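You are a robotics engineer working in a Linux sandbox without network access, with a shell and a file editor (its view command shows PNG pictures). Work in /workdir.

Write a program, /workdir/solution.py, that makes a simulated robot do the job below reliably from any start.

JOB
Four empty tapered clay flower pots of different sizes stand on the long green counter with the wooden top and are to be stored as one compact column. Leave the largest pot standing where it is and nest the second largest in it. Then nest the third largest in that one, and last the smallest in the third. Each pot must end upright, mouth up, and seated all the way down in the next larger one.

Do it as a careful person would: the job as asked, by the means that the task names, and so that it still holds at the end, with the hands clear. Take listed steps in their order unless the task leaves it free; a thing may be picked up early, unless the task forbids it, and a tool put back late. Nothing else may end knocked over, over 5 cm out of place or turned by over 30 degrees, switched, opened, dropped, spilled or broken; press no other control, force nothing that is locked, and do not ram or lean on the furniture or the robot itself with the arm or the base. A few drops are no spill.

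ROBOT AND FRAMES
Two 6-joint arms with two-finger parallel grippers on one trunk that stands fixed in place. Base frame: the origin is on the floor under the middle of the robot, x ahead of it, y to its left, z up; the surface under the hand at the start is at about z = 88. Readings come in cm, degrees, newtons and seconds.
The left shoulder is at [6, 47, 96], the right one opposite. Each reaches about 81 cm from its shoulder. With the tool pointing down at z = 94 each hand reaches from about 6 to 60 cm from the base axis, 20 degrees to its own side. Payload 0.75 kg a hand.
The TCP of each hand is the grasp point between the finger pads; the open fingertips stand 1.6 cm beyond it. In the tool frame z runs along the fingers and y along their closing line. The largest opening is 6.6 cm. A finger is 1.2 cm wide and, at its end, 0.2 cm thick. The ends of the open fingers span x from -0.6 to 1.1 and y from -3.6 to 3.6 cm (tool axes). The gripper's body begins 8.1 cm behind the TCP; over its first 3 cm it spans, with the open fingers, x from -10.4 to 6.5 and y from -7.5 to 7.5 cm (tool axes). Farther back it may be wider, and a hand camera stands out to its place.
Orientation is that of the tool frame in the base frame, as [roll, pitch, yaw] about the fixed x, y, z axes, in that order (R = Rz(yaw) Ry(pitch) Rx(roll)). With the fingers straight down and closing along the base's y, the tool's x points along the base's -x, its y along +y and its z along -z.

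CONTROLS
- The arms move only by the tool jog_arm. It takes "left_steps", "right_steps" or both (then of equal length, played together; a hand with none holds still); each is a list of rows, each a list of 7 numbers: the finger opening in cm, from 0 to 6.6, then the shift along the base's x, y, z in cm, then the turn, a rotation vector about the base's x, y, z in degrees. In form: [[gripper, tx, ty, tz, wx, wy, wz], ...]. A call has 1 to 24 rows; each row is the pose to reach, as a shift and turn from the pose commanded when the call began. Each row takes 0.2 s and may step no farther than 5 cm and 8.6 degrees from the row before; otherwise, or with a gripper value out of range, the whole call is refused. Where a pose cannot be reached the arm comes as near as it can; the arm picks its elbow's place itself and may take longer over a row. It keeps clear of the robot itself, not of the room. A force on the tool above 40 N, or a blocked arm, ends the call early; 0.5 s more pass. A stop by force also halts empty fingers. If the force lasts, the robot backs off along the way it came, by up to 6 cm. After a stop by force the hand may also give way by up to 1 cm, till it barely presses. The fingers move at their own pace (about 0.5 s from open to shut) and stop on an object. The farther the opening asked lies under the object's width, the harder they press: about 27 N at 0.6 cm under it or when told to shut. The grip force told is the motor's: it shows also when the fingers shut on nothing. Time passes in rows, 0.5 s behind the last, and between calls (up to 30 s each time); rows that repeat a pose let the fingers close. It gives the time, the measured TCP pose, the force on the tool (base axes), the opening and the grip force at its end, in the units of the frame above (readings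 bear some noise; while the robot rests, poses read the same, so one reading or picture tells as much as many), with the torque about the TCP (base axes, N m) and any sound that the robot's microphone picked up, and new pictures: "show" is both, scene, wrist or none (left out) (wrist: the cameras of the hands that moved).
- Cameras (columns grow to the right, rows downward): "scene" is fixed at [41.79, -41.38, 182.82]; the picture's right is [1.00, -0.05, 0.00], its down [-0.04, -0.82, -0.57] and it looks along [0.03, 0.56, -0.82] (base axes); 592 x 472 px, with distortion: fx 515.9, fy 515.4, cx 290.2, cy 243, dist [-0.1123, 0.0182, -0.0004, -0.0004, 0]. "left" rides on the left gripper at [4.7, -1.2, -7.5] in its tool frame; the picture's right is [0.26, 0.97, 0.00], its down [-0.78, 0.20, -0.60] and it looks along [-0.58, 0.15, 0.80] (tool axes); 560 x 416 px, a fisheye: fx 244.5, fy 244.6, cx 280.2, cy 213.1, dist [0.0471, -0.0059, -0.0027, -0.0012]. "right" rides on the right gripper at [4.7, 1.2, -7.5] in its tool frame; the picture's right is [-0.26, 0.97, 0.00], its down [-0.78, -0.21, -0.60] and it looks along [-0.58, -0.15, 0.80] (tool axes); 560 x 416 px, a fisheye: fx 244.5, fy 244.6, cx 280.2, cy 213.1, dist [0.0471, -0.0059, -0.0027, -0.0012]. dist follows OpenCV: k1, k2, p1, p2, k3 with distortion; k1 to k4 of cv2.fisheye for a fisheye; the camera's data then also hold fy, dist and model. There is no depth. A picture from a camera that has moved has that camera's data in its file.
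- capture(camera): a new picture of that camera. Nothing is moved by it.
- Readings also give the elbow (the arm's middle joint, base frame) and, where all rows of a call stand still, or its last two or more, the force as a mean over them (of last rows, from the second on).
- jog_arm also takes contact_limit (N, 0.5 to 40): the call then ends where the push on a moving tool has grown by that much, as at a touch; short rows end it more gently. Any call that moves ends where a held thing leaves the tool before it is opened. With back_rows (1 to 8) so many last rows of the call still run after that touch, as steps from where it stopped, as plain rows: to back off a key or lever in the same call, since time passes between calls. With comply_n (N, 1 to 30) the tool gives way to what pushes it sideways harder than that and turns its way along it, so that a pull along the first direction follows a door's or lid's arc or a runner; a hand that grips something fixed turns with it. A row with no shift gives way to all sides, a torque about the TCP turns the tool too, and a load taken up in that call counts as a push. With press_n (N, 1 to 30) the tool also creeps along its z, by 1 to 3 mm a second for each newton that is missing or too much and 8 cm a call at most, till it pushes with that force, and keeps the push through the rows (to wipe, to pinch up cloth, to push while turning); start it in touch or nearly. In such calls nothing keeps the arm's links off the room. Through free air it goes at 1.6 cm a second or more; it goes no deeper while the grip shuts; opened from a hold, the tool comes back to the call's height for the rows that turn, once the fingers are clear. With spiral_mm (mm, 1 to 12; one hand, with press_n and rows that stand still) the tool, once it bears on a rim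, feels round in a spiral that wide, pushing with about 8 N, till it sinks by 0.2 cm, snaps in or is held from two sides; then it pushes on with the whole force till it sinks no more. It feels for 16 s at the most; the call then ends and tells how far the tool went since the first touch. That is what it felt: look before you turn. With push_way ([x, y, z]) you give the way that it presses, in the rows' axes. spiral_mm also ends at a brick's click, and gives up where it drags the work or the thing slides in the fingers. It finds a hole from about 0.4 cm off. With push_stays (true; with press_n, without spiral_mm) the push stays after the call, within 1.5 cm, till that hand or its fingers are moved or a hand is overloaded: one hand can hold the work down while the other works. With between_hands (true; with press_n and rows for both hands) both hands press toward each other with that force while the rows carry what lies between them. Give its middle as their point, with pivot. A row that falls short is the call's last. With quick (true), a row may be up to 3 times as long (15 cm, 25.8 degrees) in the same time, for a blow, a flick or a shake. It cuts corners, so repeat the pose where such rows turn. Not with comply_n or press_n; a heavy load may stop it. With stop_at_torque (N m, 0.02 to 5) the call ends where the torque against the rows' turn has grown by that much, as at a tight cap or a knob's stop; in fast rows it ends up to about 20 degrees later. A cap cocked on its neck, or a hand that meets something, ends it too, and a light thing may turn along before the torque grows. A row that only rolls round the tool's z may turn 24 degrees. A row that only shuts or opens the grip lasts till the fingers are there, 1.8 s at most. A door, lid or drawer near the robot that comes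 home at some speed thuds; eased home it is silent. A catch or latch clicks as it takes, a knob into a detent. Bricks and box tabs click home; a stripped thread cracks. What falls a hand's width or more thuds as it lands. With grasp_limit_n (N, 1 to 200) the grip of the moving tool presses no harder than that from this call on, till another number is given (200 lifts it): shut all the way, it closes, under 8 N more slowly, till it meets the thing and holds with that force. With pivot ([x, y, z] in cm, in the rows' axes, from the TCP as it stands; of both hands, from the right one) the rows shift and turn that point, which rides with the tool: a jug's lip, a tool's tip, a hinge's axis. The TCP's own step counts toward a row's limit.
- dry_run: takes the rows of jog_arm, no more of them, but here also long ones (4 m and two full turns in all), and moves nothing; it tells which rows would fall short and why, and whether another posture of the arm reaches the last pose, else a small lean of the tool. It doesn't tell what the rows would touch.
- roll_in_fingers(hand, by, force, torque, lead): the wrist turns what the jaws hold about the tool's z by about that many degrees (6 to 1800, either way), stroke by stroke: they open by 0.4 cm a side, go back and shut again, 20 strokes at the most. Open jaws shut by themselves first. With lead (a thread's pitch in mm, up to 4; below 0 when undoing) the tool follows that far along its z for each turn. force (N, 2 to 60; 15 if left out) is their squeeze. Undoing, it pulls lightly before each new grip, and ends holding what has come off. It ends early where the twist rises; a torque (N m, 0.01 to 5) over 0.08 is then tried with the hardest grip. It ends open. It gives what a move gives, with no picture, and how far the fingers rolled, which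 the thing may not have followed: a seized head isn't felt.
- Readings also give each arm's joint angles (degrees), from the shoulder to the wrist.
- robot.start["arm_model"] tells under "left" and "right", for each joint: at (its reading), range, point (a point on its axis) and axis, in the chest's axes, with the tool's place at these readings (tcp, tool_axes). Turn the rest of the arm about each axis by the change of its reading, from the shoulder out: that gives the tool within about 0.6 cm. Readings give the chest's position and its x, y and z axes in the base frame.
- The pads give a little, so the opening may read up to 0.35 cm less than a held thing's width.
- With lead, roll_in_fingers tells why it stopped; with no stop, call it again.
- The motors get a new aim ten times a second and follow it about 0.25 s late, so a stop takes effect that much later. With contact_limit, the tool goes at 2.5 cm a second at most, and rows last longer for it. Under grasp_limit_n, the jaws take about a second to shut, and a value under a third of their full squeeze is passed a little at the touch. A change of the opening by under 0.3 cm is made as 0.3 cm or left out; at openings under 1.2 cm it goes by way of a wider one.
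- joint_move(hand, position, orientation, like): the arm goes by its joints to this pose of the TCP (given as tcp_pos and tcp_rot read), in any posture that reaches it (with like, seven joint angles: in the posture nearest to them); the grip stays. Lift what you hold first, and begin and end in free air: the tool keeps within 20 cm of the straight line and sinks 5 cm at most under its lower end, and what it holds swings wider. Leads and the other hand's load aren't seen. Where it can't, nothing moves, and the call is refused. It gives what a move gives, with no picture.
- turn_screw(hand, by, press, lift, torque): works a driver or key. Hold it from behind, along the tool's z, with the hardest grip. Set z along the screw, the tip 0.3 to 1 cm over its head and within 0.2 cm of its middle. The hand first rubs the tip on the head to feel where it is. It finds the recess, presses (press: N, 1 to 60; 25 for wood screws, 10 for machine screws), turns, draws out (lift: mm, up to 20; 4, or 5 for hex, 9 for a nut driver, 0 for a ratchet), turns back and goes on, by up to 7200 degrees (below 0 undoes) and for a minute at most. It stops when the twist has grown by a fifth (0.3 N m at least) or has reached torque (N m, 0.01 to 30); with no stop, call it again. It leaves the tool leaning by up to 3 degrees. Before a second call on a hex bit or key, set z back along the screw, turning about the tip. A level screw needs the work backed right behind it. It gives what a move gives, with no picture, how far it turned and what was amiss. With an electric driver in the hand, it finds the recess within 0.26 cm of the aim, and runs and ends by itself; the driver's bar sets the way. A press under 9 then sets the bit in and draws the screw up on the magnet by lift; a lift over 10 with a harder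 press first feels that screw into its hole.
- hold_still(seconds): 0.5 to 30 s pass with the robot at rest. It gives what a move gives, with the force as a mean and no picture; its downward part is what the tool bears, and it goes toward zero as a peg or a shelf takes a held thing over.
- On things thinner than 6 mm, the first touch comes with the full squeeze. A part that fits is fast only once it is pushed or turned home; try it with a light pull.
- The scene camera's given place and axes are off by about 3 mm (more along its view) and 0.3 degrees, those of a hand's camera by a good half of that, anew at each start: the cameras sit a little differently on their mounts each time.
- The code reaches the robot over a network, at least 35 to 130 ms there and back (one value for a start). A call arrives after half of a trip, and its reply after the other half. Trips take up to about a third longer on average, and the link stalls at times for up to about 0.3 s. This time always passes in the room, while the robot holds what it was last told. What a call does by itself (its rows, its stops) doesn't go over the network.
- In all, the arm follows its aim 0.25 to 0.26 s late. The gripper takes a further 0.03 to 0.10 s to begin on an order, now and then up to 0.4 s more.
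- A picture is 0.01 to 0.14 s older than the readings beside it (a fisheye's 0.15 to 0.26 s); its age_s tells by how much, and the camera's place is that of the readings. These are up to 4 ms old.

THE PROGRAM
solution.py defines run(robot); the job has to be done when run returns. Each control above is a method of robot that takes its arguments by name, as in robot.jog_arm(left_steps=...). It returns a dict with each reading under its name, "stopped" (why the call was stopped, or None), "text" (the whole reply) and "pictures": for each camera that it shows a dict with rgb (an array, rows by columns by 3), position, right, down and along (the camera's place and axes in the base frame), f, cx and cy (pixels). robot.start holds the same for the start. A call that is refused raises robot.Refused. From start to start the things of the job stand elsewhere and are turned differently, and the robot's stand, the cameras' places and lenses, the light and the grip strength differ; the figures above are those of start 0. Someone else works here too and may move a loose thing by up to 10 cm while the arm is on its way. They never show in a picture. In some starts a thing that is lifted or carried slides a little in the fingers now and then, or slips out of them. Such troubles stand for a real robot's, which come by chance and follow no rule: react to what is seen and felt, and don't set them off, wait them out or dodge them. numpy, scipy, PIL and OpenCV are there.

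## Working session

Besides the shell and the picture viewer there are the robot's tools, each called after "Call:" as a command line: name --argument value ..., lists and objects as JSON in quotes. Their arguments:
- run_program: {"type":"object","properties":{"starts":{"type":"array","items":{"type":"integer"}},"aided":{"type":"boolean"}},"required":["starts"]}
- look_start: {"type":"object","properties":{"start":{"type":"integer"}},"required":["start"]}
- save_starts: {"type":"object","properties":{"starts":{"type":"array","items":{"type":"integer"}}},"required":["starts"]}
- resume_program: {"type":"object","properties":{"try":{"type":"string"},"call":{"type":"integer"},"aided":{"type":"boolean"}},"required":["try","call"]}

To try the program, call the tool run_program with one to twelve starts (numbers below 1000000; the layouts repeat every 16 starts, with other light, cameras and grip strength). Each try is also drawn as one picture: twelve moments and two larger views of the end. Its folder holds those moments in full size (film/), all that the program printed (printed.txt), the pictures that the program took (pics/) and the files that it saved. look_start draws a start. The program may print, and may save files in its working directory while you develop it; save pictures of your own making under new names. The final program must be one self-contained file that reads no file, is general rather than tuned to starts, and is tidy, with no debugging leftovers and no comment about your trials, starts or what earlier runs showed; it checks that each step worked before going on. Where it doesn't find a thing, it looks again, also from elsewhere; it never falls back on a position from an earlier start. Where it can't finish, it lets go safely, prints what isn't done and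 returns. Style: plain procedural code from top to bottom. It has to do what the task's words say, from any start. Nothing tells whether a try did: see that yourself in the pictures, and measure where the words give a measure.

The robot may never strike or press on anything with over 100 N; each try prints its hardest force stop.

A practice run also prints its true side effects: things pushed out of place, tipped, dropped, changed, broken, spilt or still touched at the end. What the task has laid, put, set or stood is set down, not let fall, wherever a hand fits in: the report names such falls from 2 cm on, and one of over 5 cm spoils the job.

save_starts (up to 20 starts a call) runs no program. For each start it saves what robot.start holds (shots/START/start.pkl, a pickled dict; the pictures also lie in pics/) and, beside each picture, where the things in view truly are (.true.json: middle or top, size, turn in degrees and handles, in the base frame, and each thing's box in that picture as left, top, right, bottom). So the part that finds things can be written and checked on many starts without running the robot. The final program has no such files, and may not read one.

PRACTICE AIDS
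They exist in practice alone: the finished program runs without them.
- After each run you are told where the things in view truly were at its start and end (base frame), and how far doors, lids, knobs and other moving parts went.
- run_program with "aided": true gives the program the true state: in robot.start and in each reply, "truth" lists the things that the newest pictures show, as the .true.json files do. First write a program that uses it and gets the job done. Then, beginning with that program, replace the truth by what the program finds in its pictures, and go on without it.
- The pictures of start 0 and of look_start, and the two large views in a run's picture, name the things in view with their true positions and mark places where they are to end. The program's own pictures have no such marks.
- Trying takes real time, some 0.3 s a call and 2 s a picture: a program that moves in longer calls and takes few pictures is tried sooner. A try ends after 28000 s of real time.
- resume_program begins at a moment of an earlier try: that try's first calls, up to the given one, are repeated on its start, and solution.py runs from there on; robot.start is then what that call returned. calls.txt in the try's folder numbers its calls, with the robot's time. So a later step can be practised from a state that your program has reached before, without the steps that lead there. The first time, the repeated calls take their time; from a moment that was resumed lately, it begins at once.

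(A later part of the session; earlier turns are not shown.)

```bash
cd /workdir && cat src/c_mill.py src/d_arm.py src/e_plan.py
```

```text
# ---------------------------------------------------------------- the coffee mill and its glass

def contrast(view, colour, full, high, low, places):
    """How much a colour map is higher at some points of a thing than at others, for many places of it: at best 1.

    A place is x, y and the turn (a rotation vector) by which the camera's view is off.
    """
    mask, values = open_to(view), []
    for offsets in (high, low):
        points = offsets + level(places[:, :3])[:, None]
        pixels = project(view, points + np.cross(np.radians(places[:, None, 2:]), points - view["eye"]))
        values.append((sample(view[colour], pixels), sample(mask, pixels, 0)))
    usable = values[0][1] * values[1][1]
    return (np.tanh((values[0][0] - values[1][0]) / full) * usable).sum(1) / (0.6 * usable.sum(1) + 0.4 * len(high))


def score_mill(view, places, slack):
    """Match the edges of the mill's dark body, bright hub, wooden knob and board, and the foot of the wall."""
    def disc(x, y, radius):
        return [x, y, CRANK_HEIGHT] + radius * np.array([[0, np.cos(a), np.sin(a)] for a in np.arange(12) * np.pi / 6])

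    def board(grow):
        return np.vstack([grid([13.3], [-6.4 - grow, 6.4 + grow], np.arange(92, 114, 3.0)), grid([13.3], span(4, 2), [90.2 - grow])])

    def wall(rise):
        return grid([14.3], span(20, 4), [COUNTER + rise])

    near = 0.6 * slack
    return (contrast(view, "light", 0.7, disc(-1, 0, 3.3 + near), disc(-1, 0, 3.3 - near), places)
            + contrast(view, "light", 0.7, disc(-4.9, 0, 1 - near), disc(-4.9, 0, 1 + near), places) / 2
            + contrast(view, "tint", 0.4, disc(-7.4, -7.5, 1.4 - near), disc(-7.4, -7.5, 1.4 + near), places)
            + contrast(view, "tint", 0.4, board(-slack), board(slack), places) * 1.5
            + contrast(view, "tint", 0.4, wall(-slack), wall(slack), places)) / 5


def find_mill(view):
    """The place of the wall mill, with the turn by which the view is off, and how well it matches."""
    places = grid(np.arange(62, 90, 4.0), np.arange(-55, 5, 1.2), [0], span(6, 1.5), [0])
    scores = score_mill(view, places, 1.5)
    dice = np.random.default_rng(0)
    for slack, spread in ((1.3, 1.0), (1.1, 0.8), (0.9, 0.5), (0.7, 0.35), (0.6, 0.25), (0.5, 0.15), (0.4, 0.1), (0.4, 0.05)):
        best = places[np.argsort(-scores)[:12]]
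        steps = spread * dice.normal(size=(1800, 5)) * [3, 0.8, 2.5, 1.2, 3]
        steps[:, 1] -= np.radians(steps[:, 4]) * (best[0, 0] - view["eye"][0])
        steps[:, 1] += steps[:, 0] * (best[0, 1] - view["eye"][1]) / (best[0, 0] - view["eye"][0])
        places = np.vstack([best, np.tile(best, (150, 1)) + steps])
        scores = score_mill(view, places, slack) - 0.0005 * np.sum(places[:, 2:] ** 2, 1)
    return places[np.argmax(scores)], scores.max()


def find_glass(view, mill):
    """The place under the mill where a glass dulls the wood's colour."""
    toward = unit(level(view["eye"] - mill[:3]))
    sides = np.cross(UP, toward) * np.array([[-1], [1]] * 3)
    spokes = np.vstack([sides, unit(toward + 0.6 * sides[:2]), toward])
    rise = np.array([1, 1, 3, 3, 5, 5, 0, 0, 0])[:, None]
    middles, radii, slack = (COUNTER + rise) * UP, 2.9 + 0.11 * rise, np.where(rise > 0, 0.6, 1.2)
    places = mill + grid(span(9, 0.5), span(10, 0.5), [0], [0], [0])
    scores = contrast(view, "tint", 0.5, middles + (radii + slack) * spokes, middles + (radii - slack) * spokes, places)
    return places[np.argmax(scores)], scores.max()


# ---------------------------------------------------------------- the arms

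def joints_of(hand, position, rotation):
    """Waist, shoulder, elbow, roll, pitch and spin for one pose or many, and the wrist's distance from the shoulder."""
    wrist = position - HAND_LENGTH * rotation[..., 2] - SHOULDER[hand]
    stretch = np.linalg.norm(wrist, axis=-1)
    elbow = np.arccos(np.clip((stretch ** 2 - UPPER_ARM ** 2 - FOREARM ** 2) / (2 * UPPER_ARM * FOREARM), -1, 1))
    waist = np.arctan2(wrist[..., 1], wrist[..., 0])
    shoulder = np.arccos(wrist[..., 2] / stretch) - np.arctan2(FOREARM * np.sin(elbow), UPPER_ARM + FOREARM * np.cos(elbow))
    forearm = Rotation.from_euler("ZY", np.stack([waist, shoulder + elbow], -1))
    wrist_joints = (forearm.inv() * Rotation.from_matrix(rotation)).as_euler("ZYZ")
    return np.degrees(np.concatenate([np.stack([waist, shoulder, elbow], -1), wrist_joints], -1)), stretch


def pose_of(hand, joints):
    upper_arm = Rotation.from_euler("ZY", joints[:2], degrees=True)
    forearm = upper_arm * Rotation.from_euler("Y", joints[2], degrees=True)
    tool = (forearm * Rotation.from_euler("ZYZ", joints[3:], degrees=True)).as_matrix()
    return SHOULDER[hand] + upper_arm.apply(UPPER_ARM * UP) + forearm.apply(FOREARM * UP) + HAND_LENGTH * tool[:, 2], tool


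def read_pose(state, hand):
    reading = state["reading"]
    return (np.array(reading[hand + "_tcp_pos"], float),
            Rotation.from_euler("xyz", reading[hand + "_tcp_rot"], degrees=True).as_matrix())


def hand_pose(state, hand):
    """The read pose, corrected by the lean that the hand's camera has shown."""
    position, rotation = read_pose(state, hand)
    return position, rotation @ state["lean"][hand]


def shifted(pose, shift):
    return pose[0] + shift, pose[1]


def subdivide(poses, longest, widest):
    fine = [poses[0]]
    for start, end in zip(poses, poses[1:]):
        shift, spin = end[0] - start[0], turn_between(start[1], end[1])
        count = int(max(1, np.ceil(np.linalg.norm(shift) / longest), np.ceil(np.linalg.norm(spin) / widest)))
        fine += [(start[0] + share * shift, turn(share * spin) @ start[1]) for share in np.arange(1, count + 1) / count]
    return fine


def drive(state, hand, path, step=2.5, free=True):
    """Take a hand through some poses; tells whether nothing stopped it.

    Each joint's aim leads by the play that its friction gives it, and falls back to the middle of that play once the
    hand is there. What a short move in free air misses by tells how wide the play is.
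    """
    start = state["aim"].pop(hand, None) or read_pose(state, hand)
    poses = subdivide([start] + [(position, rotation @ state["lean"][hand].T) for position, rotation in path], step, 5.0)
    joints = [joints_of(hand, *pose)[0] for pose in poses]
    aims, lead, (low, high) = [start], np.zeros(6), state["play"][hand]
    for before, after in zip(joints, joints[1:]):
        lead = np.clip(lead + 8 * (after - before), low, high)
        aims.append(pose_of(hand, after + lead))
    middle = (low + high) / 2
    aims = subdivide(aims + [aims[-1]] * 3 + [pose_of(hand, joints[-1] + middle)], 4.8, 8.3)
    for first in range(0, len(aims) - 1, 24):
        origin = aims[first]
        rows = [[state["opening"][hand], *(position - origin[0]).tolist(), *turn_between(origin[1], rotation).tolist()]
                for position, rotation in aims[first + 1:first + 25]]
        state["reading"] = state["robot"].jog_arm(**{hand + "_steps": rows})
        if state["reading"]["stopped"] or "out of reach" in state["reading"]["text"]:
            return False
    if not free:
        state["aim"][hand] = poses[-1]
    elif np.linalg.norm(poses[-1][0] - start[0]) < 2:
        miss = joints_of(hand, *read_pose(state, hand))[0] - joints[-1]
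        low, high = low + miss * (lead > low), high + miss * (lead < high)
    state["play"][hand] = np.clip(low - middle, -2.2 * PLAY, 0), np.clip(high - middle, 0, 2.2 * PLAY)
    return True


def reach(state, hand, path, within=0.3, step=2.5):
    """Drive along a path and correct what the readings show of the rest; tells whether the hand is there."""
    goal = path[-1]
    for _ in range(3):
        if not drive(state, hand, path, step):
            return False
        (position, rotation), path = hand_pose(state, hand), [goal]
        miss = np.linalg.norm(goal[0] - position)
        if miss < within and np.linalg.norm(turn_between(rotation, goal[1])) < 2:
            break
    return miss < within + 0.5


def set_fingers(state, hand, opening, force=FIRMLY):
    """Open or shut the fingers; gives the opening that they come to."""
    state["opening"][hand] = opening
    rows = [[opening, 0, 0, 0, 0, 0, 0]] * (3 if force == FIRMLY else 8)
    state["reading"] = state["robot"].jog_arm(**{hand + "_steps": rows}, grasp_limit_n=force)
    return state["reading"][hand + "_opening"]


def hand_view(state, hand):
    shot = state["robot"].capture(camera=hand)["pictures"][hand]
    return make_view(shot, hand_pose(state, hand), read_pose(state, hand), state["reading"][hand + "_opening"])


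def scene_view(state):
    return make_view(state["robot"].capture(camera="scene")["pictures"]["scene"])


def tilted(heading, tilt, axis=UP):
    """The tool's rotation that points down the axis, tilted toward the heading, with the fingers closing across both."""
    along = heading * np.sin(np.radians(tilt)) - axis * np.cos(np.radians(tilt))
    closing = np.cross(axis, heading)
    return np.stack([np.cross(closing, along), closing, along], -1)


# ---------------------------------------------------------------- planning

def obstacles(state, leave_out=()):
    """What stands about, as upright cylinders: x, y, radius, bottom, top."""
    rows = list(state["fixtures"])
    for size, pot in state["pots"].items():
        if size in leave_out:
            continue
        for depth, radius in ((0, 0.5),) if is_upright(pot) else ((0.25, 0.55), (0.65, 0.42)):
            rows.append([*(pot["mouth"] - depth * size * pot["axis"])[:2], radius * size, 0, ring(pot, 1, 0)[:, 2].max()])
    return np.array(rows).reshape(-1, 5)


def clearance(positions, rotations, cylinders, held=None):
    """The least distance of the hand, and of the pot in it, from the cylinders, for many poses."""
    spheres = HAND
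    if held is not None:
        spheres = np.vstack([HAND] + [[*(held["mouth"] - depth * held["size"] * held["axis"]), radius * held["size"]]
                                      for depth, radius in ((0.15, 0.52), (0.55, 0.42))])
    middles = (positions[..., None, :] + spheres[:, :3] @ np.swapaxes(rotations, -1, -2))[..., None, :]
    aside = np.linalg.norm(middles[..., :2] - cylinders[:, :2], axis=-1) - cylinders[:, 2]
    above = np.maximum(middles[..., 2] - cylinders[:, 4], cylinders[:, 3] - middles[..., 2])
    distance = np.hypot(np.maximum(aside, 0), np.maximum(above, 0)) + np.minimum(np.maximum(aside, above), 0)
    return (distance - spheres[:, 3:]).min((-1, -2), initial=99)


def strain(hand, positions, rotations):
    """A cost for poses that stretch the arm out or bring a joint near its end."""
    joints, stretch = joints_of(hand, positions.reshape(-1, 3), rotations.reshape(-1, 3, 3))
    beyond = np.maximum(np.maximum(JOINT_RANGE[:, 0] - joints, joints - JOINT_RANGE[:, 1]), 0).sum(1)
    cost = 100 * np.maximum(stretch - FULL_STRETCH, 0) + 0.5 * np.maximum(stretch - 54.5, 0) ** 2 + 10 * beyond
    return (cost + (joints[:, 3] / 50) ** 2).reshape(positions.shape[:-1])


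def crowding(distance):
    return 1.5 * np.maximum(3.5 - distance, 0) ** 2 + 40 * np.maximum(0.7 - distance, 0)


def grazing(positions, rotations, held=None):
    return 40 * np.maximum(1.2 - clearance(positions, rotations, COUNTER_TOP, held), 0)


def by_collar(size, tilt, side):
    """A pot in the tool's frame when the fingers are on its collar at one side."""
    heading = np.eye(3)[0]
    rotation = tilted(heading, tilt)
    tip = side * (size - WALL) / 2 * rotation[:, 1] + PINCH_DEPTH[size] * (np.tan(np.radians(tilt)) / 2 * heading - UP)
    return in_tool(make_pot(size, np.zeros(3)), (tip - rotation @ FINGERTIP, rotation))


def by_foot(size, tilt):
    """A pot in the tool's frame when its foot is between the fingers."""
    rotation = tilted(np.eye(3)[0], tilt)
    tip = 0.4 * rotation[:, 2] - (HEIGHT * size - (0.9 if size > 8 else 1.8)) * UP
    return in_tool(make_pot(size, np.zeros(3)), (tip - rotation @ FINGERTIP, rotation))


def by_inside(size, rim, tilt):
    """The largest pot in the tool's frame when the fingers are inside a pot in it whose rim lies at the given height."""
    heading = np.eye(3)[0]
    rotation = tilted(heading, tilt)
    tip = (SPREAD_DEPTH[size] + 0.2) * np.tan(np.radians(tilt)) * heading + (rim - SPREAD_DEPTH[size]) * UP
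    return in_tool(make_pot(LARGEST, np.zeros(3)), (tip - rotation @ FINGERTIP, rotation))


def holding(held, pot, heading):
    """The pose that puts a held pot where the given one is, with the pads along the heading; for one heading or many."""
    own = unit(np.cross([0, 1, 0], held["axis"]))
    heading = unit(heading - pot["axis"] * (heading @ pot["axis"])[..., None])
    frame = np.stack([heading, np.cross(pot["axis"], heading), pot["axis"] + 0 * heading], -1)
    rotation = frame @ np.stack([own, np.cross(held["axis"], own), held["axis"]])
    return pot["mouth"] - rotation @ held["mouth"], rotation


def withdrawn(pose, back=0, lift=0, out=0, shift=0, tilt=0):
    """One pose or many, drawn back against the tool's tilt, lifted, drawn out along the fingers, shifted and tilted further."""
    heading = unit(level(pose[1][..., 2]))
    return pose[0] + shift + lift * UP - back * heading - out * pose[1][..., 2], turn(tilt * np.cross(heading, UP)) @ pose[1]


def approach(pot, opening):
    """The stations on the way to a grip: into the column, onto a collar, onto the foot of a lying pot, or into its mouth."""
    if opening == LOOSE:
        return {"back": 7, "lift": 7, "tilt": 4}, {"back": 1, "lift": 4.2, "tilt": 7}, {}
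    if is_upright(pot):
        return {"back": 7, "lift": 5}, {"lift": 3.2}, {}
    if opening == WIDE:
        return {"out": 8, "lift": 2}, {"out": 4.5}, {}
    return {"out": 6.5, "lift": 2, "shift": 2.4 * pot["axis"]}, {"out": 1.5, "shift": 2.4 * pot["axis"]}, {}


def awkwardness(hand, poses, stations, cylinders):
    """For each of many poses a cost of taking the hand there through the stations."""
    stops = [withdrawn(poses, **station) for station in stations]
    positions, rotations = (np.array([stop[k] for stop in stops]) for k in (0, 1))
    return (strain(hand, positions, rotations).max(0) + crowding(clearance(positions, rotations, cylinders).min(0))
            + grazing(positions, rotations).max(0))


def best_heading(hand, held, pot, stations, cylinders, flat=None, before=None):
    """The cost and the heading at which a hand best holds a pot at its place and at the stations on the way there.

    With the direction of a flat, and for a pot that lies on one, only headings along its flats count.
    With the hand's pose before, turning from there counts too.
    """
    if not is_upright(pot):
        flat = unit(np.cross(pot["axis"], UP))
    first, step = (np.eye(3)[0], 6) if flat is None else (flat, FLAT_TO_FLAT)
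    headings = turn(np.outer(range(0, 360, step), pot["axis"])) @ first
    poses = holding(held, pot, headings)
    costs = awkwardness(hand, poses, stations, cylinders)
    if before is not None:
        spins = turn_between(before[1], poses[1])
        midway = (before[0] + poses[0]) / 2, turn(spins / 2) @ before[1]
        costs += (np.linalg.norm(spins, axis=1) / 45) ** 2 + np.clip(strain(hand, *midway) - 100, 0, 30)
    return costs.min(), headings[np.argmin(costs)]


def in_column(state, size):
    """A pot in the middle of the column, as deep as the fingers can take it."""
    rim = state["rims"][SIZES[SIZES.index(size) - 1]] + PINCH_DEPTH[size]
    return make_pot(size, state["pots"][LARGEST]["mouth"] + rim * UP)


def entry(state, size):
    """The stations of a pot that goes into the column: foot first over the rim, through the mouth, and near its seat."""
    top = 2.4 + HEIGHT * size + (state["pots"][LARGEST]["mouth"] - in_column(state, size)["mouth"])[2]
    return {"back": 1.1, "lift": top, "tilt": 11}, {"back": 0.5, "lift": top - 4.2, "tilt": 5}, {"lift": 1.3}


def finger_room(state, pose):
    """How far a hand must rise from a pose for its loosened fingers to clear the rims of the column."""
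    fingers = np.vstack([finger_points(side, LOOSE, np.arange(FINGERTIP[2], -5, -0.15)) for side in (-1, 1)]).reshape(-1, 3)
    points = pose[0] + fingers @ pose[1].T - state["pots"][LARGEST]["mouth"]
    radii = np.linalg.norm(level(points), axis=1)
    return max(np.max(rim - points[np.abs(radii - (size - WALL) / 2) < WALL / 2, 2], initial=0) for size, rim in state["rims"].items())


def grips(pot, goal):
    """The grips that may take a pot to a goal, each as its tilt, the pot in the tool's frame and the opening before it."""
    if not is_upright(goal):
        return [(tilt, by_foot(pot["size"], tilt), WIDE) for tilt in range(90, 151, 5)]
    tilts = range(21, 72, 3) if is_upright(pot) else [*range(-66, -11, 6), *range(12, 67, 6)]
    return [(tilt, by_collar(pot["size"], tilt, side), READY) for tilt in tilts for side in (-1, 1)]


def distrust(state, hand, held):
    """A cost for a grip like those that have failed."""
    return 6 * sum(hand == move["hand"] and np.linalg.norm(held["mouth"] - move["held"]["mouth"]) < 1 for move in state["failed"])


def best_move(state, pot, goal, nesting=False):
    """The hand, grip and headings that best take a pot to a goal, with their cost."""
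    size, moves = pot["size"], [{"cost": np.inf}]
    around_pot, around_goal = obstacles(state, [size]), obstacles(state, [size, LARGEST] if nesting else [size])
    stations, flat = (entry(state, size), state["flat"]) if nesting else (({"lift": 4.5}, {}), None)
    for hand in HANDS:
        if max(gap(pot["mouth"], SHOULDER[hand]), gap(goal["mouth"], SHOULDER[hand])) > 79:
            continue
        for tilt, held, opening in grips(pot, goal):
            pick_cost, pick_heading = best_heading(hand, held, pot, approach(pot, opening), around_pot)
            put_cost, put_heading = best_heading(hand, held, goal, stations, around_goal, flat, holding(held, pot, pick_heading))
            tilt_cost = 0.35 * tilt + 1.5 * max(tilt - 48, 0) if nesting else 0.15 * abs(tilt)
            moves.append({"cost": pick_cost + put_cost + tilt_cost + distrust(state, hand, held), "hand": hand, "held": held, "opening": opening,
                          "pick_heading": pick_heading, "put_heading": put_heading, "goal": goal, "nesting": nesting})
    return min(moves, key=lambda move: move["cost"])


def plan_pinch(state, choice, tilt_cost):
    """The hand and heading that best take one of some grips on the column."""
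    pot, cylinders, moves = state["pots"][LARGEST], obstacles(state, [LARGEST]), []
    for hand in HANDS:
        for tilt, held, opening in choice:
            cost, heading = best_heading(hand, held, pot, approach(pot, opening), cylinders)
            moves.append({"cost": cost + tilt_cost * tilt + distrust(state, hand, held), "hand": hand, "held": held, "opening": opening, "pick_heading": heading})
    return min(moves, key=lambda move: move["cost"])


def placer(state):
    """The hand that is nearer to the column."""
    return min(HANDS, key=lambda hand: gap(state["pots"][LARGEST]["mouth"], SHOULDER[hand]))


def free_places(state, pot, farthest):
    """Three places for a pot with room round them and within easy reach, each with a cost for the lack of room."""
    places = grid(np.arange(32, farthest, 2.0), np.arange(-24, 17, 2.0), [COUNTER])
    cylinders = obstacles(state, [pot["size"]])
    room = (np.linalg.norm(places[:, None, :2] - cylinders[:, :2], axis=-1) - cylinders[:, 2]).min(1) - pot["size"] / 2
    far = [np.maximum(np.linalg.norm(level(places - SHOULDER[hand]), axis=1) - (62 if hand == placer(state) else 68), 0) for hand in HANDS]
    merit = np.minimum(room, 8) - sum(far) - 0.1 * np.linalg.norm(level(places - pot["mouth"]), axis=1)
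    return [(places[index], crowding(room[index] - 1)) for index in peaks(merit, places, 6.0, 3)]


def plan_move(state, size):
    """The next move of a pot: into the column, to a free place from which that goes better, or if it lies, nearer by."""
    pot, goal = state["pots"][size], in_column(state, size)
    move = best_move(state, pot, goal, True) if is_upright(pot) else {"cost": np.inf}
    if move["cost"] < 26:
        return move
    options = [(move["cost"], move)]
    for place, cramped in free_places(state, pot, 57) + ([] if is_upright(pot) else free_places(state, pot, 41)):
        stop = resting(size, place)
        move = best_move(state, pot, stop)
        options.append((move["cost"] + best_move(state, stop, goal, True)["cost"] + 3 + cramped, move))
    if not is_upright(pot) and min(move["cost"] for _, move in options) > 45:
        for place, cramped in free_places(state, pot, 45):
            for aside in (-70, 0, 70):
                stop = resting(size, place, turn(aside * UP) @ pot["axis"])
                move = best_move(state, pot, stop)
                options.append((move["cost"] + best_move(state, stop, resting(size, place))["cost"] + 15 + cramped, move))
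    move = min(options, key=lambda option: option[0])[1]
    return move if move["cost"] < 90 else None


def travel(state, hand, goal, held=None):
    """Take a hand to a pose by a way that keeps clear of things, and low if it carries a pot; tells whether it is there."""
    start, cylinders = hand_pose(state, hand), obstacles(state)
    spin, lowest = turn_between(start[1], goal[1]), min(start[0][2], goal[0][2])
    dice, best = np.random.default_rng(0), start[0] + np.outer([1 / 3, 2 / 3], goal[0] - start[0])
    shares = np.arange(1, 9)[:, None] / 8
    for spread in (9, 5, 2):
        vias = best + spread * dice.normal(size=(150, 2, 3)) * dice.random((150, 1, 1))
        vias[0] = best
        if spread == 9:
            vias[1:7] = [[start[0] + lift * UP, level(goal[0]) + (start[0][2] + lift) * UP] for lift in range(2, 14, 2)]
            vias[7:50, :, 2] = lowest
        vias[..., 2] = np.maximum(vias[..., 2], lowest)
        corners = np.concatenate([np.tile(start[0], (150, 1, 1)), vias, np.tile(goal[0], (150, 1, 1))], 1)
        positions = (corners[:, :-1, None] + shares * np.diff(corners, axis=1)[:, :, None]).reshape(150, -1, 3)
        steps = np.repeat(np.linalg.norm(np.diff(corners, axis=1), axis=-1) + 0.01, 8, 1) / 8
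        progress = np.cumsum(steps, 1) / steps.sum(1, keepdims=True)
        rotations = turn(progress.reshape(-1, 1) * spin).reshape(150, -1, 3, 3) @ start[1]
        distance = clearance(positions, rotations, cylinders, held)
        height = 0 if held is None else 3 * np.tanh((positions[..., 2] - lowest) / 6)
        costs = 1 + height + crowding(distance) + grazing(positions, rotations, held) + 0.3 * strain(hand, positions, rotations)
        index = np.argmin((costs * steps).sum(1))
        best = vias[index]
    if distance[index].min() < min(clearance(*start, cylinders, held) - 0.3, 0):
        return False
    return reach(state, hand, [(positions[index, k], rotations[index, k]) for k in (7, 15, 23)], 0.8, 3.0 if held is None else 2.0)
```

```bash
cd /workdir && cat src/f_steps.py
```

```text
# ---------------------------------------------------------------- looking

def park(state, hand):
    """Take a hand out of the way, if it is not there yet."""
    if gap(read_pose(state, hand)[0], PARKING[hand]) > 5:
        travel(state, hand, (PARKING[hand], tilted(np.eye(3)[0], 15)))


def look_from(state, hand, position, heading, tilt):
    """A picture of the hand's camera from a pose, with the other hand parked and the fingers wide apart."""
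    park(state, HANDS[hand == "left"])
    set_fingers(state, hand, WIDE)
    travel(state, hand, (np.array(position, float), tilted(unit(np.array(heading, float)), tilt)))
    return hand_view(state, hand)


def survey_fixtures(state):
    """Find the wall mill and its glass, near which a pot may stand."""
    position, best = [46, -25, 116], 0.33
    for _ in range(3):
        view = look_from(state, "right", position, [1, 0, 0], 65)
        mill, score = find_mill(view)
        if score > best:
            glass, glass_score = find_glass(view, mill)
            beneath = [*glass[:2], 4, 0, 97] if glass_score > 0.3 else [*mill[:2], 7, 0, 97]
            best, state["fixtures"] = score, np.vstack([MILL + [*mill[:2], 0, 0, 0], beneath])
        if best > 0.5:
            return
        position = [np.clip(mill[0] - 29, 40, 50), np.clip(mill[1] - 3, -45, -12), 116]


def note_pots(state, view):
    """Note the pots on the counter that a picture shows; those that have stayed at their places keep their measures."""
    known = state["pots"]
    found = find_pots(view, [size for size in SIZES if size == LARGEST or size not in state["rims"]], known)
    state["pots"] = {size: known[size] if size in known and np.linalg.norm(known[size]["mouth"] - pot["mouth"]) < 3 else pot
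                     for size, pot in found.items()}


def search(state, sizes):
    """Look for pots with the scene camera, then with the arms out of its way, then with the hands' cameras."""
    stations = [("scene",), ("parked",), ("right", [30, -25, 118], [1, 0.4, 0], 10), ("left", [30, 15, 118], [1, -0.5, 0], 10),
                ("right", [42, -28, 114], [1, 0, 0], 20), ("right", [24, -10, 118], [1, 1, 0], 0),
                ("left", [48, 8, 116], [1, -0.8, 0], 35), ("right", [48, -12, 116], [1, 0.8, 0], 35)]
    for station in stations:
        if all(size in state["pots"] for size in sizes):
            break
        if station[0] == "parked":
            for hand in HANDS:
                park(state, hand)
        note_pots(state, look_from(state, *station) if station[0] in HANDS else scene_view(state))
    return all(size in state["pots"] for size in sizes)


def sight(state, hand, view, size, doubt, in_front=()):
    """Measure a pot on the counter in a hand's picture; tells whether it is there.

    An upright pot also shows by how much the hand leans from its readings.
    """
    pot = state["pots"][size]
    lean = 3 + doubt if is_upright(pot) else 6 + 3 * doubt
    fit = refit(view, pot, (doubt, min(0.4 * doubt if in_front else doubt, 1.5)), lean, open_to(view, in_front))
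    if fit["match"] < 0.55 or fit["support"] < 18 or angle(fit["axis"], pot["axis"]) > lean + 1.5 * doubt:
        return False
    if not is_upright(pot):
        state["pots"][size] = make_pot(size, fit["mouth"], fit["axis"])
        return True
    trust = np.clip(fit["support"] / 100, 0, 0.8)
    position, rotation = read_pose(state, hand)
    correction = align(fit["axis"], trust * UP + (1 - trust) * fit["axis"])
    state["lean"][hand] = rotation.T @ correction @ rotation @ state["lean"][hand]
    mouth = position + correction @ (fit["mouth"] - position)
    if in_front and doubt < 2:
        mouth[2] = (mouth[2] + 2 * pot["mouth"][2]) / 3
    state["pots"][size] = make_pot(size, mouth)
    return True


def follow(state, hand, view):
    """Measure how the pot sits in the fingers now; tells whether they still hold it."""
    if state["reading"][hand + "_opening"] < EMPTY:
        let_go(state, hand)
        return False
    pose = hand_pose(state, hand)
    expected = carried(state["held"], pose)
    mask = open_against(view, expected, state["pots"][LARGEST])
    over_column = gap(expected["mouth"], state["pots"][LARGEST]["mouth"]) < 4
    if over_column and fit_pot(view, expected, expected, (0.01, 0.01, 0.1), mask, (4,))["match"] > 0.45:
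        return True
    for doubt, lean in ((0.4, 3),) if over_column else ((0.5, 6), (1.5, 16), (3.0, 35)):
        fit = refit(view, expected, (doubt, doubt), lean, mask)
        if fit["match"] > (0.75 if over_column else 0.6):
            state["held"] = in_tool(fit, pose)
            break
    return True


def look_into_column(state, hand, size):
    """How far a pot's rim lies above the next larger one in the column; None if it is not seen there."""
    park(state, HANDS[hand == "left"])
    set_fingers(state, hand, READY)
    for back in (0, 3, -2):
        mouth = state["pots"][LARGEST]["mouth"]
        heading = unit(level(mouth - SHOULDER[hand]))
        rotations = np.array([tilted(turn(aside * UP) @ heading, tilt) for tilt in range(15, 61, 5) for aside in span(30, 15)])
        positions = mouth - rotations @ [3, 0, 9 + back]
        best = np.argmin(awkwardness(hand, (positions, rotations), [{}], obstacles(state, [LARGEST])) + 10 * rotations[:, 2, 2])
        travel(state, hand, (positions[best], rotations[best]))
        view = hand_view(state, hand)
        mask = open_to(view)
        outline = refit(view, state["pots"][LARGEST], (2.0, 1.0), 4, mask)
        column = fit_pot(view, outline, outline, (0.5, 0.5, 0.7), mask, (3, 2, 2, 2), True)
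        rise, score = find_rim(view, mask, column, state["rims"], size)
        sight(state, hand, view, LARGEST, 2.0)
        if outline["match"] > 0.55 and score > 0.43:
            return rise
    return None


# ---------------------------------------------------------------- the steps

def close_in(state, hand, size, pose_at, stations):
    """Bring the open fingers to a pot, with a look before each move; tells whether they are there.

    A pot that is not where it was thought to be is noted at its true place, or else forgotten.
    """
    planned = state["pots"][size]
    if not travel(state, hand, withdrawn(pose_at(), **stations[0])):
        return False
    for station, doubt in zip(stations[1:], (3.5, 1.4)):
        view = hand_view(state, hand)
        if not sight(state, hand, view, size, doubt):
            del state["pots"][size]
            note_pots(state, view)
            return False
        if gap(state["pots"][size]["mouth"], planned["mouth"]) > 3.5 or angle(state["pots"][size]["axis"], planned["axis"]) > 15:
            return False
        if not reach(state, hand, [withdrawn(pose_at(), **station)], step=1.2):
            return False
    return True


def adjust(state, hand, size, pose_at, doubt):
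    """Look and correct until the hand is at its pose on a pot; tells whether it is."""
    for tries_left in range(3, -1, -1):
        if not sight(state, hand, hand_view(state, hand), size, doubt):
            return False
        (position, rotation), goal, doubt = hand_pose(state, hand), pose_at(), 0.7
        miss = goal[0] - position
        deep = abs(miss @ state["pots"][size]["axis"])
        if not tries_left or deep < 0.15 and np.linalg.norm(miss) < 0.35 and angle(rotation[:, 1], goal[1][:, 1]) < 4:
            break
        if not reach(state, hand, [goal], 0.15, 1.0):
            return False
    return np.linalg.norm(miss) < 0.7


def back_off(state, hand, stations):
    reach(state, hand, [withdrawn(hand_pose(state, hand), **station) for station in stations], 1.0, 1.0)


def pinch(state, move, on_flat, force):
    """Shut the fingers on a pot, if asked on a flat of its collar; tells whether they hold it.

    A pinch near a flat turns the pot square to the pads. On a corner it does not, so the hand then moves round the pot.
    """
    hand, held, heading = move["hand"], move["held"], move["pick_heading"]
    size, state["origin"] = held["size"], None
    stations = approach(state["pots"][size], move["opening"])
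    park(state, HANDS[hand == "left"])
    set_fingers(state, hand, move["opening"])

    def pose_at(aside=0):
        return holding(held, state["pots"][size], turn(np.multiply.outer(aside, UP)) @ heading)

    if close_in(state, hand, size, pose_at, stations):
        asides = span(24, 2)
        costs = awkwardness(hand, pose_at(asides), [{}], obstacles(state, [size]))
        aside, doubt, misfit = 0, 0.7, 0
        for leeway in 0.015 * np.arange(8 if on_flat else 2):
            if not adjust(state, hand, size, lambda: pose_at(aside), doubt):
                break
            state["origin"] = state["origin"] or state["pots"][size]
            width = set_fingers(state, hand, SHUT, force)
            if EMPTY < width < (FLAT + leeway if on_flat else 1.4 if move["opening"] == READY else WIDE):
                return True
            set_fingers(state, hand, move["opening"])
            if width > EMPTY:
                apart = np.abs((asides - aside + FLAT_TO_FLAT / 2) % FLAT_TO_FLAT - FLAT_TO_FLAT / 2)
                misfit = 0.4 * misfit + (apart - min((width - 0.4 - leeway) / 0.018, 19)) ** 2
                aside, doubt = asides[np.argmin(misfit + costs)], 1.4
        del state["pots"][size]
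    state["failed"].append(move)
    back_off(state, hand, [stations[1], dict(stations[1], lift=4.5)])
    return False


def let_go(state, hand):
    """Loosen the fingers and draw them up from the pot."""
    set_fingers(state, hand, float(np.clip(state["reading"][hand + "_opening"] + 0.9, LOOSE, WIDE)))
    state["held"] = None
    back_off(state, hand, [{"lift": 2}, {"back": 0.5, "lift": 4.5, "tilt": 4}])


def feel_flat(state):
    """Feel which way the flats of the largest pot run, and leave it at its place."""
    for _ in range(3):
        if not search(state, [LARGEST]):
            return
        move = plan_pinch(state, grips(state["pots"][LARGEST], state["pots"][LARGEST]), 0.35)
        if pinch(state, move, True, LIGHTLY):
            hand = move["hand"]
            set_fingers(state, hand, SHUT)
            if sight(state, hand, hand_view(state, hand), LARGEST, 1.4) and gap(state["origin"]["mouth"], state["pots"][LARGEST]["mouth"]) > 0.8:
                back = level(state["origin"]["mouth"] - state["pots"][LARGEST]["mouth"])
                drive(state, hand, [shifted(hand_pose(state, hand), back)], 0.4, free=False)
                sight(state, hand, hand_view(state, hand), LARGEST, 1.4)
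            state["flat"] = unit(np.cross(hand_pose(state, hand)[1][:, 1], UP))
            let_go(state, hand)
            return


def pick(state, move):
    """Take a pot and lift it; tells whether the hand holds it."""
    hand = move["hand"]
    if not pinch(state, move, move["nesting"], FIRMLY):
        return False
    state["held"] = in_tool(state["pots"].pop(move["held"]["size"]), hand_pose(state, hand))
    reach(state, hand, [shifted(hand_pose(state, hand), CARRY_HEIGHT * UP)], 0.8, 0.8)
    return follow(state, hand, hand_view(state, hand))


def carry(state, hand, goal):
    """Take the held pot to a pose, going on once more after a stop; tells whether it got there."""
    for _ in range(2):
        arrived = travel(state, hand, goal, state["held"])
        if arrived or state["reading"][hand + "_opening"] < EMPTY:
            break
    return arrived


def set_down(state, hand, goal, heading):
    """Put the held pot on the counter at the goal, or where the hand is if it does not get there."""
    arrived = carry(state, hand, shifted(holding(state["held"], goal, heading), CARRY_HEIGHT * UP))
    if not follow(state, hand, hand_view(state, hand)):
        return
    if not arrived:
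        pot = carried(state["held"], hand_pose(state, hand))
        goal, heading = resting(pot["size"], middle_of(pot), pot["axis"]), np.cross(hand_pose(state, hand)[1][:, 1], pot["axis"])
    pose = holding(state["held"], goal, heading)
    reach(state, hand, [shifted(pose, 0.8 * UP)], 0.4, 1.0)
    drive(state, hand, [shifted(pose, -0.5 * UP)], 0.4, free=False)
    state["pots"][goal["size"]] = resting(goal["size"], middle_of(carried(state["held"], hand_pose(state, hand))), goal["axis"])
    let_go(state, hand)


def lower_into_column(state, move):
    """Carry the held pot to the column, lower it as far as the fingers go and let it go; tells whether it got over the column."""
    hand, size, heading = move["hand"], state["held"]["size"], move["put_heading"]
    stations = entry(state, size)

    def seat():
        return holding(state["held"], in_column(state, size), heading)

    def check(doubt):
        view = hand_view(state, hand)
        return follow(state, hand, view) and sight(state, hand, view, LARGEST, doubt, [carried(state["held"], hand_pose(state, hand))])

    aside = np.sign(state["held"]["mouth"][1]) * unit(level(seat()[1][:, 1]))
    arrived = carry(state, hand, shifted(withdrawn(seat(), back=9, lift=stations[0]["lift"], tilt=5), (3 + size / 2) * aside))
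    if not check(3.5) or not arrived:
        return False
    reach(state, hand, [withdrawn(seat(), **stations[0])], 0.4, 1.2)
    for before, station in zip(stations, stations[1:]):
        check(1.4)
        if state["held"] is None:
            return True
        reach(state, hand, [withdrawn(seat(), **before), withdrawn(seat(), **station)], 0.3, 1.0)
    check(0.8)
    if state["held"]:
        drive(state, hand, [shifted(seat(), finger_room(state, seat()) * UP)], 0.4, free=False)
        let_go(state, hand)
    return True


def twist(state, size, rim):
    """Spread the fingers in a pot that has caught in the column, ease it up and turn it a little; gives the hand."""
    move = plan_pinch(state, [(tilt, by_inside(size, rim, tilt), LOOSE) for tilt in range(12, 61, 3)], 2)
    hand, stations = move["hand"], approach(state["pots"][LARGEST], LOOSE)
    park(state, HANDS[hand == "left"])
    set_fingers(state, hand, LOOSE)

    def pose_at(aside=-TWIST / 2):
        return holding(move["held"], state["pots"][LARGEST], turn(aside * UP) @ move["pick_heading"])

    if close_in(state, hand, LARGEST, pose_at, stations):
        set_fingers(state, hand, WIDE, GENTLY)
        drive(state, hand, [shifted(pose_at(aside), 0.9 * UP) for aside in span(TWIST / 2, 2.5)] + [pose_at(TWIST / 2)], 0.4)
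        set_fingers(state, hand, LOOSE)
    back_off(state, hand, stations[1:2])
    return hand


def settle(state, size, hand=None):
    """Check that a pot lies in the column, and twist it until it is all the way down; tells whether it is in the column."""
    outer = state["rims"][SIZES[SIZES.index(size) - 1]]
    for tries_left in range(5, -1, -1):
        rise = look_into_column(state, hand or placer(state), size) if search(state, [LARGEST]) else None
        if rise is None:
            return False
        if rise < 0.55 * SEATED[size] + 0.45 * CAUGHT[size]:
            state["rims"][size] = outer + SEATED[size]
            return True
        if tries_left:
            hand = twist(state, size, outer + rise)
    print(f"Not done: the pot of {size:.0f} cm is in the column, but not all the way down.")
    state["rims"][size] = outer + rise
    return True


def nest(state, size):
    """Bring one pot into the column, trying anew after whatever goes wrong; tells whether it is there."""
    for _ in range(12):
        if not search(state, [LARGEST, size]):
            return settle(state, size)
        move = plan_move(state, size)
        if move is None:
            return False
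        if not pick(state, move):
            continue
        if not move["nesting"]:
            set_down(state, move["hand"], move["goal"], move["put_heading"])
            continue
        if lower_into_column(state, move) and settle(state, size, move["hand"]):
            return True
        if state["held"]:
            set_down(state, move["hand"], resting(size, state["origin"]["mouth"]), move["pick_heading"])
            del state["pots"][LARGEST]
    return False


def run(robot):
    state = {"robot": robot, "reading": robot.start, "pots": {}, "rims": {LARGEST: 0.0}, "flat": None, "held": None, "failed": [],
             "fixtures": np.zeros((0, 5)), "aim": {}, "play": {hand: (-PLAY, PLAY) for hand in HANDS},
             "lean": {hand: np.eye(3) for hand in HANDS}, "opening": {hand: WIDE for hand in HANDS}}
    search(state, SIZES)
    survey_fixtures(state)
    feel_flat(state)
    for index, size in enumerate(SIZES[1:], 1):
        if not nest(state, size):
            print("Not done: the pots of", ", ".join(f"{rest:.0f} cm" for rest in SIZES[index:]), "are not nested.")
            break
    for hand in HANDS:
        park(state, hand)
```

```bash
cd /workdir && cat dev/x_debug.py dev/x_skew.py dev/x_drop.py dev/sm.py dev/ed.py; ls runs | tail -40; nproc
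```

```text
import pickle as _pickle, sys as _sys, traceback as _tb, time as _time
_LOG=[]; _ST={}; _TXT=[]
def _p(*a): _TXT.append(' '.join(str(x) for x in a))
def _f(v,n=1): return '['+' '.join(f'{x:.{n}f}' for x in v)+']'
def _where():
    f=_sys._getframe(2); o=[]
    while f and len(o)<3:
        if not f.f_code.co_name.startswith('_') : o.append(f.f_code.co_name)
        f=f.f_back
    return '<'.join(o)
def _truth(T):
    o=''
    for t in sorted([t for t in T or [] if t['name']=='clay pot' and 'centre' in t],key=lambda t:-t['size'][0]): o+=f" {t['size'][0]:.0f}:{_f(t['centre'])}t{t.get('tilt')}y{t['yaw']:.0f}"
    return o
def _rel(D):
    P={round(t['size'][0]):t for t in _ST['robot'].truth or [] if t['name']=='clay pot' and 'centre' in t}
    if 11 not in P or D not in P: return ''
    d=np.array(P[D]['centre'])-P[11]['centre']+(.45*D-4.95)*UP
    return f" true {_f(d)} col {_f(P[11]['centre'][:2])}y{P[11]['yaw']:.0f} t{P[D]['tilt']} dyaw {(P[D]['yaw']-P[11]['yaw']+22.5)%45-22.5:.0f}"
class _Robot:
    def __init__(s,r): s.r=r; s.start=r.start; s.Refused=r.Refused; s.n=0; s.truth=None
    def __getattr__(s,name):
        def call(**k):
            o=getattr(s.r,name)(**k); s.n+=1; s.truth=o.get('truth') or s.truth
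            if name!='capture':
                h='left' if 'left_steps' in k else 'right'
                _LOG.append(('call',s.n,name,k,{a:b for a,b in o.items() if a not in('pictures','truth')}))
                if o['stopped'] or 'out of reach' in o['text']: _p(f'#{s.n} STOP',o['stopped'],'|',o['text'][o['text'].find('chest axes'):].split('\n',1)[-1][:160].replace('\n',' '),_where())
            return o
        return call
_mv=make_view
def make_view(shot,*a):
    v=_mv(shot,*a); v['id']=len(_LOG); r=_ST['robot']
    _LOG.append(('view',r.n,{k:x for k,x in shot.items()},a,r.truth,_where())); _p(f"#{r.n} view {v['id']} {_where()}",f'tcp {_f(a[0][0])} open {a[2]}' if a else '',_truth(r.truth)); return v
_rf=refit
def refit(view,pot,doubt,lean,mask,rim_only=False):
    t=_time.time(); f=_rf(view,pot,doubt,lean,mask)
    _LOG.append(('fit',view['id'],pot,doubt,lean,np.packbits(mask>0),rim_only,f,_where()))
    _p(f"     fit {pot['size']:.0f} {_where()} at {_f(f['mouth'],2)} d {_f(f['mouth']-pot['mouth'],2)} ax {_f(np.degrees(f['axis'][:2]))} m {f['match']:.2f} n {f['support']:.0f} {_time.time()-t:.1f}s"); return f
def _wrap(name,show):
    g=globals()[name]
    def _w(*a,**k):
        o=g(*a,**k); m=show(o,*a,**k)
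        if m: _p(f"#{_ST['robot'].n} {name}:",m)
        return o
    globals()[name]=_w
_wrap('plan_move',lambda m,s,D:'none' if m is None else f"{D} {m['hand']} t{angle(UP,-m['held']['axis']):.0f}{'-' if m['held']['axis'][0]>0 else ''} s{-np.sign(m['held']['mouth'][1]):.0f} o{m['opening']} c{m['cost']:.0f} h{_az(m['pick_heading'])}>{_az(m['put_heading'])} nest {m['nesting']} goal {_f(m['goal']['mouth'])}")
_wrap('find_mill',lambda o,v:f'{_f(o[0])} {o[1]:.2f}')
_wrap('find_glass',lambda o,v,m:f'{_f(o[0][:2])} {o[1]:.2f}')
_wrap('find_pots',lambda o,*a:' '.join(f"{D:.0f}{'' if is_upright(p) else 'L'+_az(p['axis'])}:{_f(middle_of(p)[:2])}{p['score']:.2f}" for D,p in o.items()) or 'none')
_fr=finger_room
_wrap('finger_room',lambda o,s,p:f'{o:.2f}')
_wrap('look_into_column',lambda o,s,h,D:f'{D} '+('none' if o is None else f'{o:.2f}')+_rel(D))
_wrap('find_rim',lambda o,*a:_f(o,2))
_az=lambda w:f'{np.degrees(np.arctan2(w[1],w[0])):.0f}'
_wrap('plan_pinch',lambda m,s,*a:f"{m['hand']} c{m['cost']:.0f} t{angle(UP,-m['held']['axis']):.0f} h{_az(m['pick_heading'])}")
_dr=drive
def drive(s,h,path,step=2.5,free=True):
    p0=hand_pose(s,h)[0]; o=_dr(s,h,path,step,free); m=hand_pose(s,h)[0]-path[-1][0]
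    _LOG.append(('drive',_ST['robot'].n,h,path[-1][0]-p0,m,s['play'][h],free,_where()))
    if not free: _p(f"#{_ST['robot'].n} touch: miss {_f(m)} F {_f(s['reading'][h+'_contact_force'],0)} {_where()}")
    return o
_wrap('adjust',lambda o,*a:'' if o else 'False')
_wrap('follow',lambda o,*a:'' if o else 'False')
_wrap('sight',lambda o,*a:'' if o else 'False')
_wrap('reach',lambda o,s,h,path,*a,**k:'' if o else f"failed miss {_f(hand_pose(s,h)[0]-path[-1][0])} {_where()}")
_wrap('travel',lambda o,*a:'' if o else 'failed')
_wrap('set_fingers',lambda o,s,h,w,f=200:f"{w} f{f} -> {s['reading'][h+'_opening']} lean {_f(turn_between(np.eye(3),s['lean'][h]))} az {_az(np.cross(hand_pose(s,h)[1][:,1],UP))}" if w<2 else '')
for _n in ('pinch','pick','close_in','settle','nest'): _wrap(_n,lambda o,*a:str(o))
_run=run
def run(robot):
    _ST['robot']=_Robot(robot)
    try: _run(_ST['robot'])
    except Exception: print(_tb.format_exc()[-600:]); _p(_tb.format_exc())
    finally:
        T=robot.capture(camera='scene').get('truth'); _p('END',_truth(T))
        for e in _LOG:
            if e[0]=='view': e[2]['rgb']=cv2.imencode('.png',e[2]['rgb'])[1]
        _pickle.dump(_LOG,open('log.pkl','wb')); open('trace.txt','w').write('\n'.join(_TXT)+'\n')
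_ff=feel_flat
def feel_flat(state):
    _ff(state); state['flat']=turn(SKEW_*UP)@state['flat']
SKEW_=16
def _scatter(robot):
    state = {"robot": robot, "reading": robot.start, "pots": {}, "rims": {LARGEST: 0.0}, "flat": None, "held": None, "failed": [],
             "fixtures": np.zeros((0, 5)), "aim": {}, "play": {hand: (-PLAY, PLAY) for hand in HANDS}, "lean": {hand: np.eye(3) for hand in HANDS}, "opening": {hand: WIDE for hand in HANDS}}
    dice=np.random.default_rng(int(robot.start['pictures']['scene']['rgb'].sum())%100000)
    def truth():
        T=[t for c in ('scene','left','right') for t in robot.capture(camera=c)['truth'] if t['name']=='clay pot']; o={}
        for t in T:
            if 'centre' in t: o[round(t['size'][0])]=t
        return o
    def refresh():
        for D,t in truth().items():
            state['pots'][float(D)]=resting(float(D),t['centre']) if t['tilt']<20 else make_pot(float(D),np.array(t['centre'])+[0,0,.45*D])
    for hand in HANDS: park(state,hand)
    search(state,SIZES); survey_fixtures(state); park(state,'right'); refresh()
    for size in SIZES[1:]:
        for n in range(3):
            places=grid(np.arange(38,61,1.),np.arange(-24,14,1.),[COUNTER]); C=obstacles(state,[size])
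            room=(np.linalg.norm(places[:,None,:2]-C[:,:2],axis=-1)-C[:,2]).min(1)-size/2
            places=places[room>min(5,room.max()-.5)]
            for k in range(8):
                goal=resting(size,places[dice.integers(len(places))]); h=dice.uniform(2,12); goal['mouth'][2]+=h
                move=best_move(state,state['pots'][size],goal,False)
                if move['cost']<40: break
            else: break
            if not pick(state,move): refresh(); continue
            hand=move['hand']; travel(state,hand,holding(state['held'],goal,move['put_heading']),state['held'])
            t0=[t for t in robot.capture(camera=hand)['truth'] if t['name']=='clay pot' and 'centre' in t and round(t['size'][0])==size][0]
            set_fingers(state,hand,0.9); let_go(state,hand); park(state,hand); t=truth().get(round(size)); refresh()
            if t is None: print(size,'gone'); break
            print(f"{size:.0f} h{t0['centre'][2]-88-.45*size:.0f} t{t['tilt']} d{gap(np.array(t['centre']),np.array(t0['centre'])):.0f}",end='; ')
            if t['tilt']>20: break
    print('calls',robot.n)
    scene_view(state)
    for st in [("right", [30, -25, 118], [1, 0.4, 0], 10), ("left", [30, 15, 118], [1, -0.5, 0], 10),("right", [42, -28, 114], [1, 0, 0], 20)]: look_from(state,*st)
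run=_scatter
import pickle,sys,glob,re,numpy as np
for f in sorted(sum([glob.glob(f'/workdir/runs/{a}*/log.pkl') for a in sys.argv[1:]],[]),key=lambda f:(f.split('/')[-2][:3],int(f.split('start')[1].split('/')[0]))):
    L=pickle.load(open(f,'rb')); r=f.split('/')[-2]; T=open(f.replace('log.pkl','trace.txt')).read(); P={}; P0={}; jumps=[]
    for e in L:
        if e[0]=='view' and e[4]:
            for t in e[4]:
                if t['name']=='clay pot' and 'centre' in t: D=round(t['size'][0]); P[D]=t; P0.setdefault(D,t)
    z=' '.join(f"{D}:{P[D]['centre'][2]:.1f}"+('' if np.hypot(*(np.array(P[D]['centre'])-P[11]['centre'])[:2])<1 else '(out t%s)'%P[D]['tilt']) for D in(9,7,6) if D in P) if 11 in P else ''
    mv=f"{np.hypot(*(np.array(P[11]['centre'])-P0[11]['centre'])[:2]):.1f}cm {(P[11]['yaw']-P0[11]['yaw']+180)%360-180:.0f}deg" if 11 in P else ''
    c=lambda s:len(re.findall(s,T))
    ev={k:c(v) for k,v in dict(slip=r'STOP[^|]*left the tool',force=r'STOP[^|]*force on the tool passed',reach='out of reach',sightF='sight: False',followF='follow: False',travelF='travel: failed',pinchF='pinch: False',none=r'column: \S+ none',err='Traceback').items() if c(v)}
    print(r,f"L{int(r.split('start')[1])%16}",z,'col',mv,'pinches',c(r'set_fingers: 0.0'),'moves',c('plan_move'),ev or '',open(f.replace('log.pkl','printed.txt')).read().strip()[:80].replace('\n',' '))
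def sub(p,*pairs):
    p='/workdir/'+p; s=open(p).read()
    for a,b in pairs:
        assert s.count(a)>=1,a
        s=s.replace(a,b)
    open(p,'w').write(s)
def rep(p,a,b): sub(p,(a,b))
023_start18
024_start0
025_start1
025_start12
025_start13
025_start3
025_start6
025_start8
025_start9
026_start8
027_start13
028_start11
028_start14
028_start15
028_start17
028_start18
028_start19
028_start2
028_start20
028_start21
028_start22
028_start24
028_start4
029_start20
030_start8
031_start13
031_start6
031_start8
032_start25
032_start27
032_start28
032_start29
032_start30
032_start31
032_start32
032_start33
032_start34
032_start35
032_start37
032_start39
2
```

```bash
cd /workdir && python dev/sm.py 028 032
```

```text
028_start2 L2 9:92.9 7:92.6 6:94.0 col 0.9cm 10deg pinches 8 moves 3  
028_start4 L4 9:92.9 7:92.6 6:94.0 col 0.3cm 10deg pinches 11 moves 3  
028_start11 L11 9:92.9 7:92.6 6:94.0 col 0.2cm -11deg pinches 9 moves 5 {'slip': 1, 'force': 1, 'followF': 1, 'travelF': 1} 
028_start14 L14 9:92.9 7:92.6 6:94.0 col 0.8cm 7deg pinches 8 moves 3  
028_start15 L15 9:92.9 7:92.6 6:93.9 col 0.5cm -8deg pinches 6 moves 3 {'slip': 1, 'followF': 1} 
028_start17 L1 9:92.9 7:92.6 6:94.0 col 0.4cm 5deg pinches 7 moves 3  
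028_start18 L2 9:92.9 7:92.6 6:94.0 col 0.9cm 9deg pinches 8 moves 3  
028_start19 L3 9:92.9 7:92.6 6:94.0 col 0.9cm 7deg pinches 9 moves 3  
028_start20 L4 9:92.9 7:93.5 6:95.8 col 0.4cm -4deg pinches 17 moves 3  Not done: the pot of 7 cm is in the column, but not all the way down. Not done: 
028_start21 L5 9:92.9 7:92.6 6:94.0 col 0.4cm -2deg pinches 6 moves 3 {'sightF': 1} 
028_start22 L6 9:92.9 7:92.6 6:94.0 col 0.6cm 6deg pinches 17 moves 4 {'slip': 1, 'sightF': 1, 'followF': 1, 'travelF': 1} 
028_start24 L8 9:92.9 7:92.6 6:93.9 col 0.1cm 16deg pinches 6 moves 3  
032_start25 L9 9:92.9 7:92.6 6:94.0 col 0.9cm -5deg pinches 10 moves 5 {'slip': 1, 'followF': 1, 'travelF': 1} 
032_start27 L11 9:92.9 7:92.6 6:94.0 col 0.6cm -10deg pinches 5 moves 3  
032_start28 L12 9:92.9 7:92.6 6:93.9 col 0.9cm 9deg pinches 8 moves 3  
032_start29 L13 9:92.9 7:92.6 6:94.0 col 0.5cm 5deg pinches 7 moves 3  
032_start30 L14 9:92.9 7:92.6 6:94.0 col 1.1cm 2deg pinches 6 moves 3 {'sightF': 1} 
032_start31 L15 9:92.9 7:92.6 6:94.0 col 0.2cm 5deg pinches 7 moves 5 {'slip': 1, 'followF': 1, 'travelF': 1, 'pinchF': 1} 
032_start32 L0 9:92.9 7:92.6 6:93.9 col 0.4cm -10deg pinches 7 moves 4  
032_start33 L1 9:92.9 7:92.6 6:94.0 col 0.7cm 0deg pinches 11 moves 6 {'slip': 1, 'followF': 1, 'travelF': 1} 
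032_start34 L2 9:92.9 7:92.6 6:94.0 col 0.4cm -1deg pinches 10 moves 4 {'sightF': 1} 
032_start35 L3 9:92.9 7:92.6 6:93.9 col 0.6cm 2deg pinches 7 moves 3  
032_start37 L5 9:92.9 7:92.6 6:94.0 col 0.7cm 5deg pinches 8 moves 3  
032_start39 L7 9:92.9 7:92.6 6:94.0 col 0.6cm 1deg pinches 13 moves 5 {'slip': 2, 'followF': 2, 'travelF': 2} 
```

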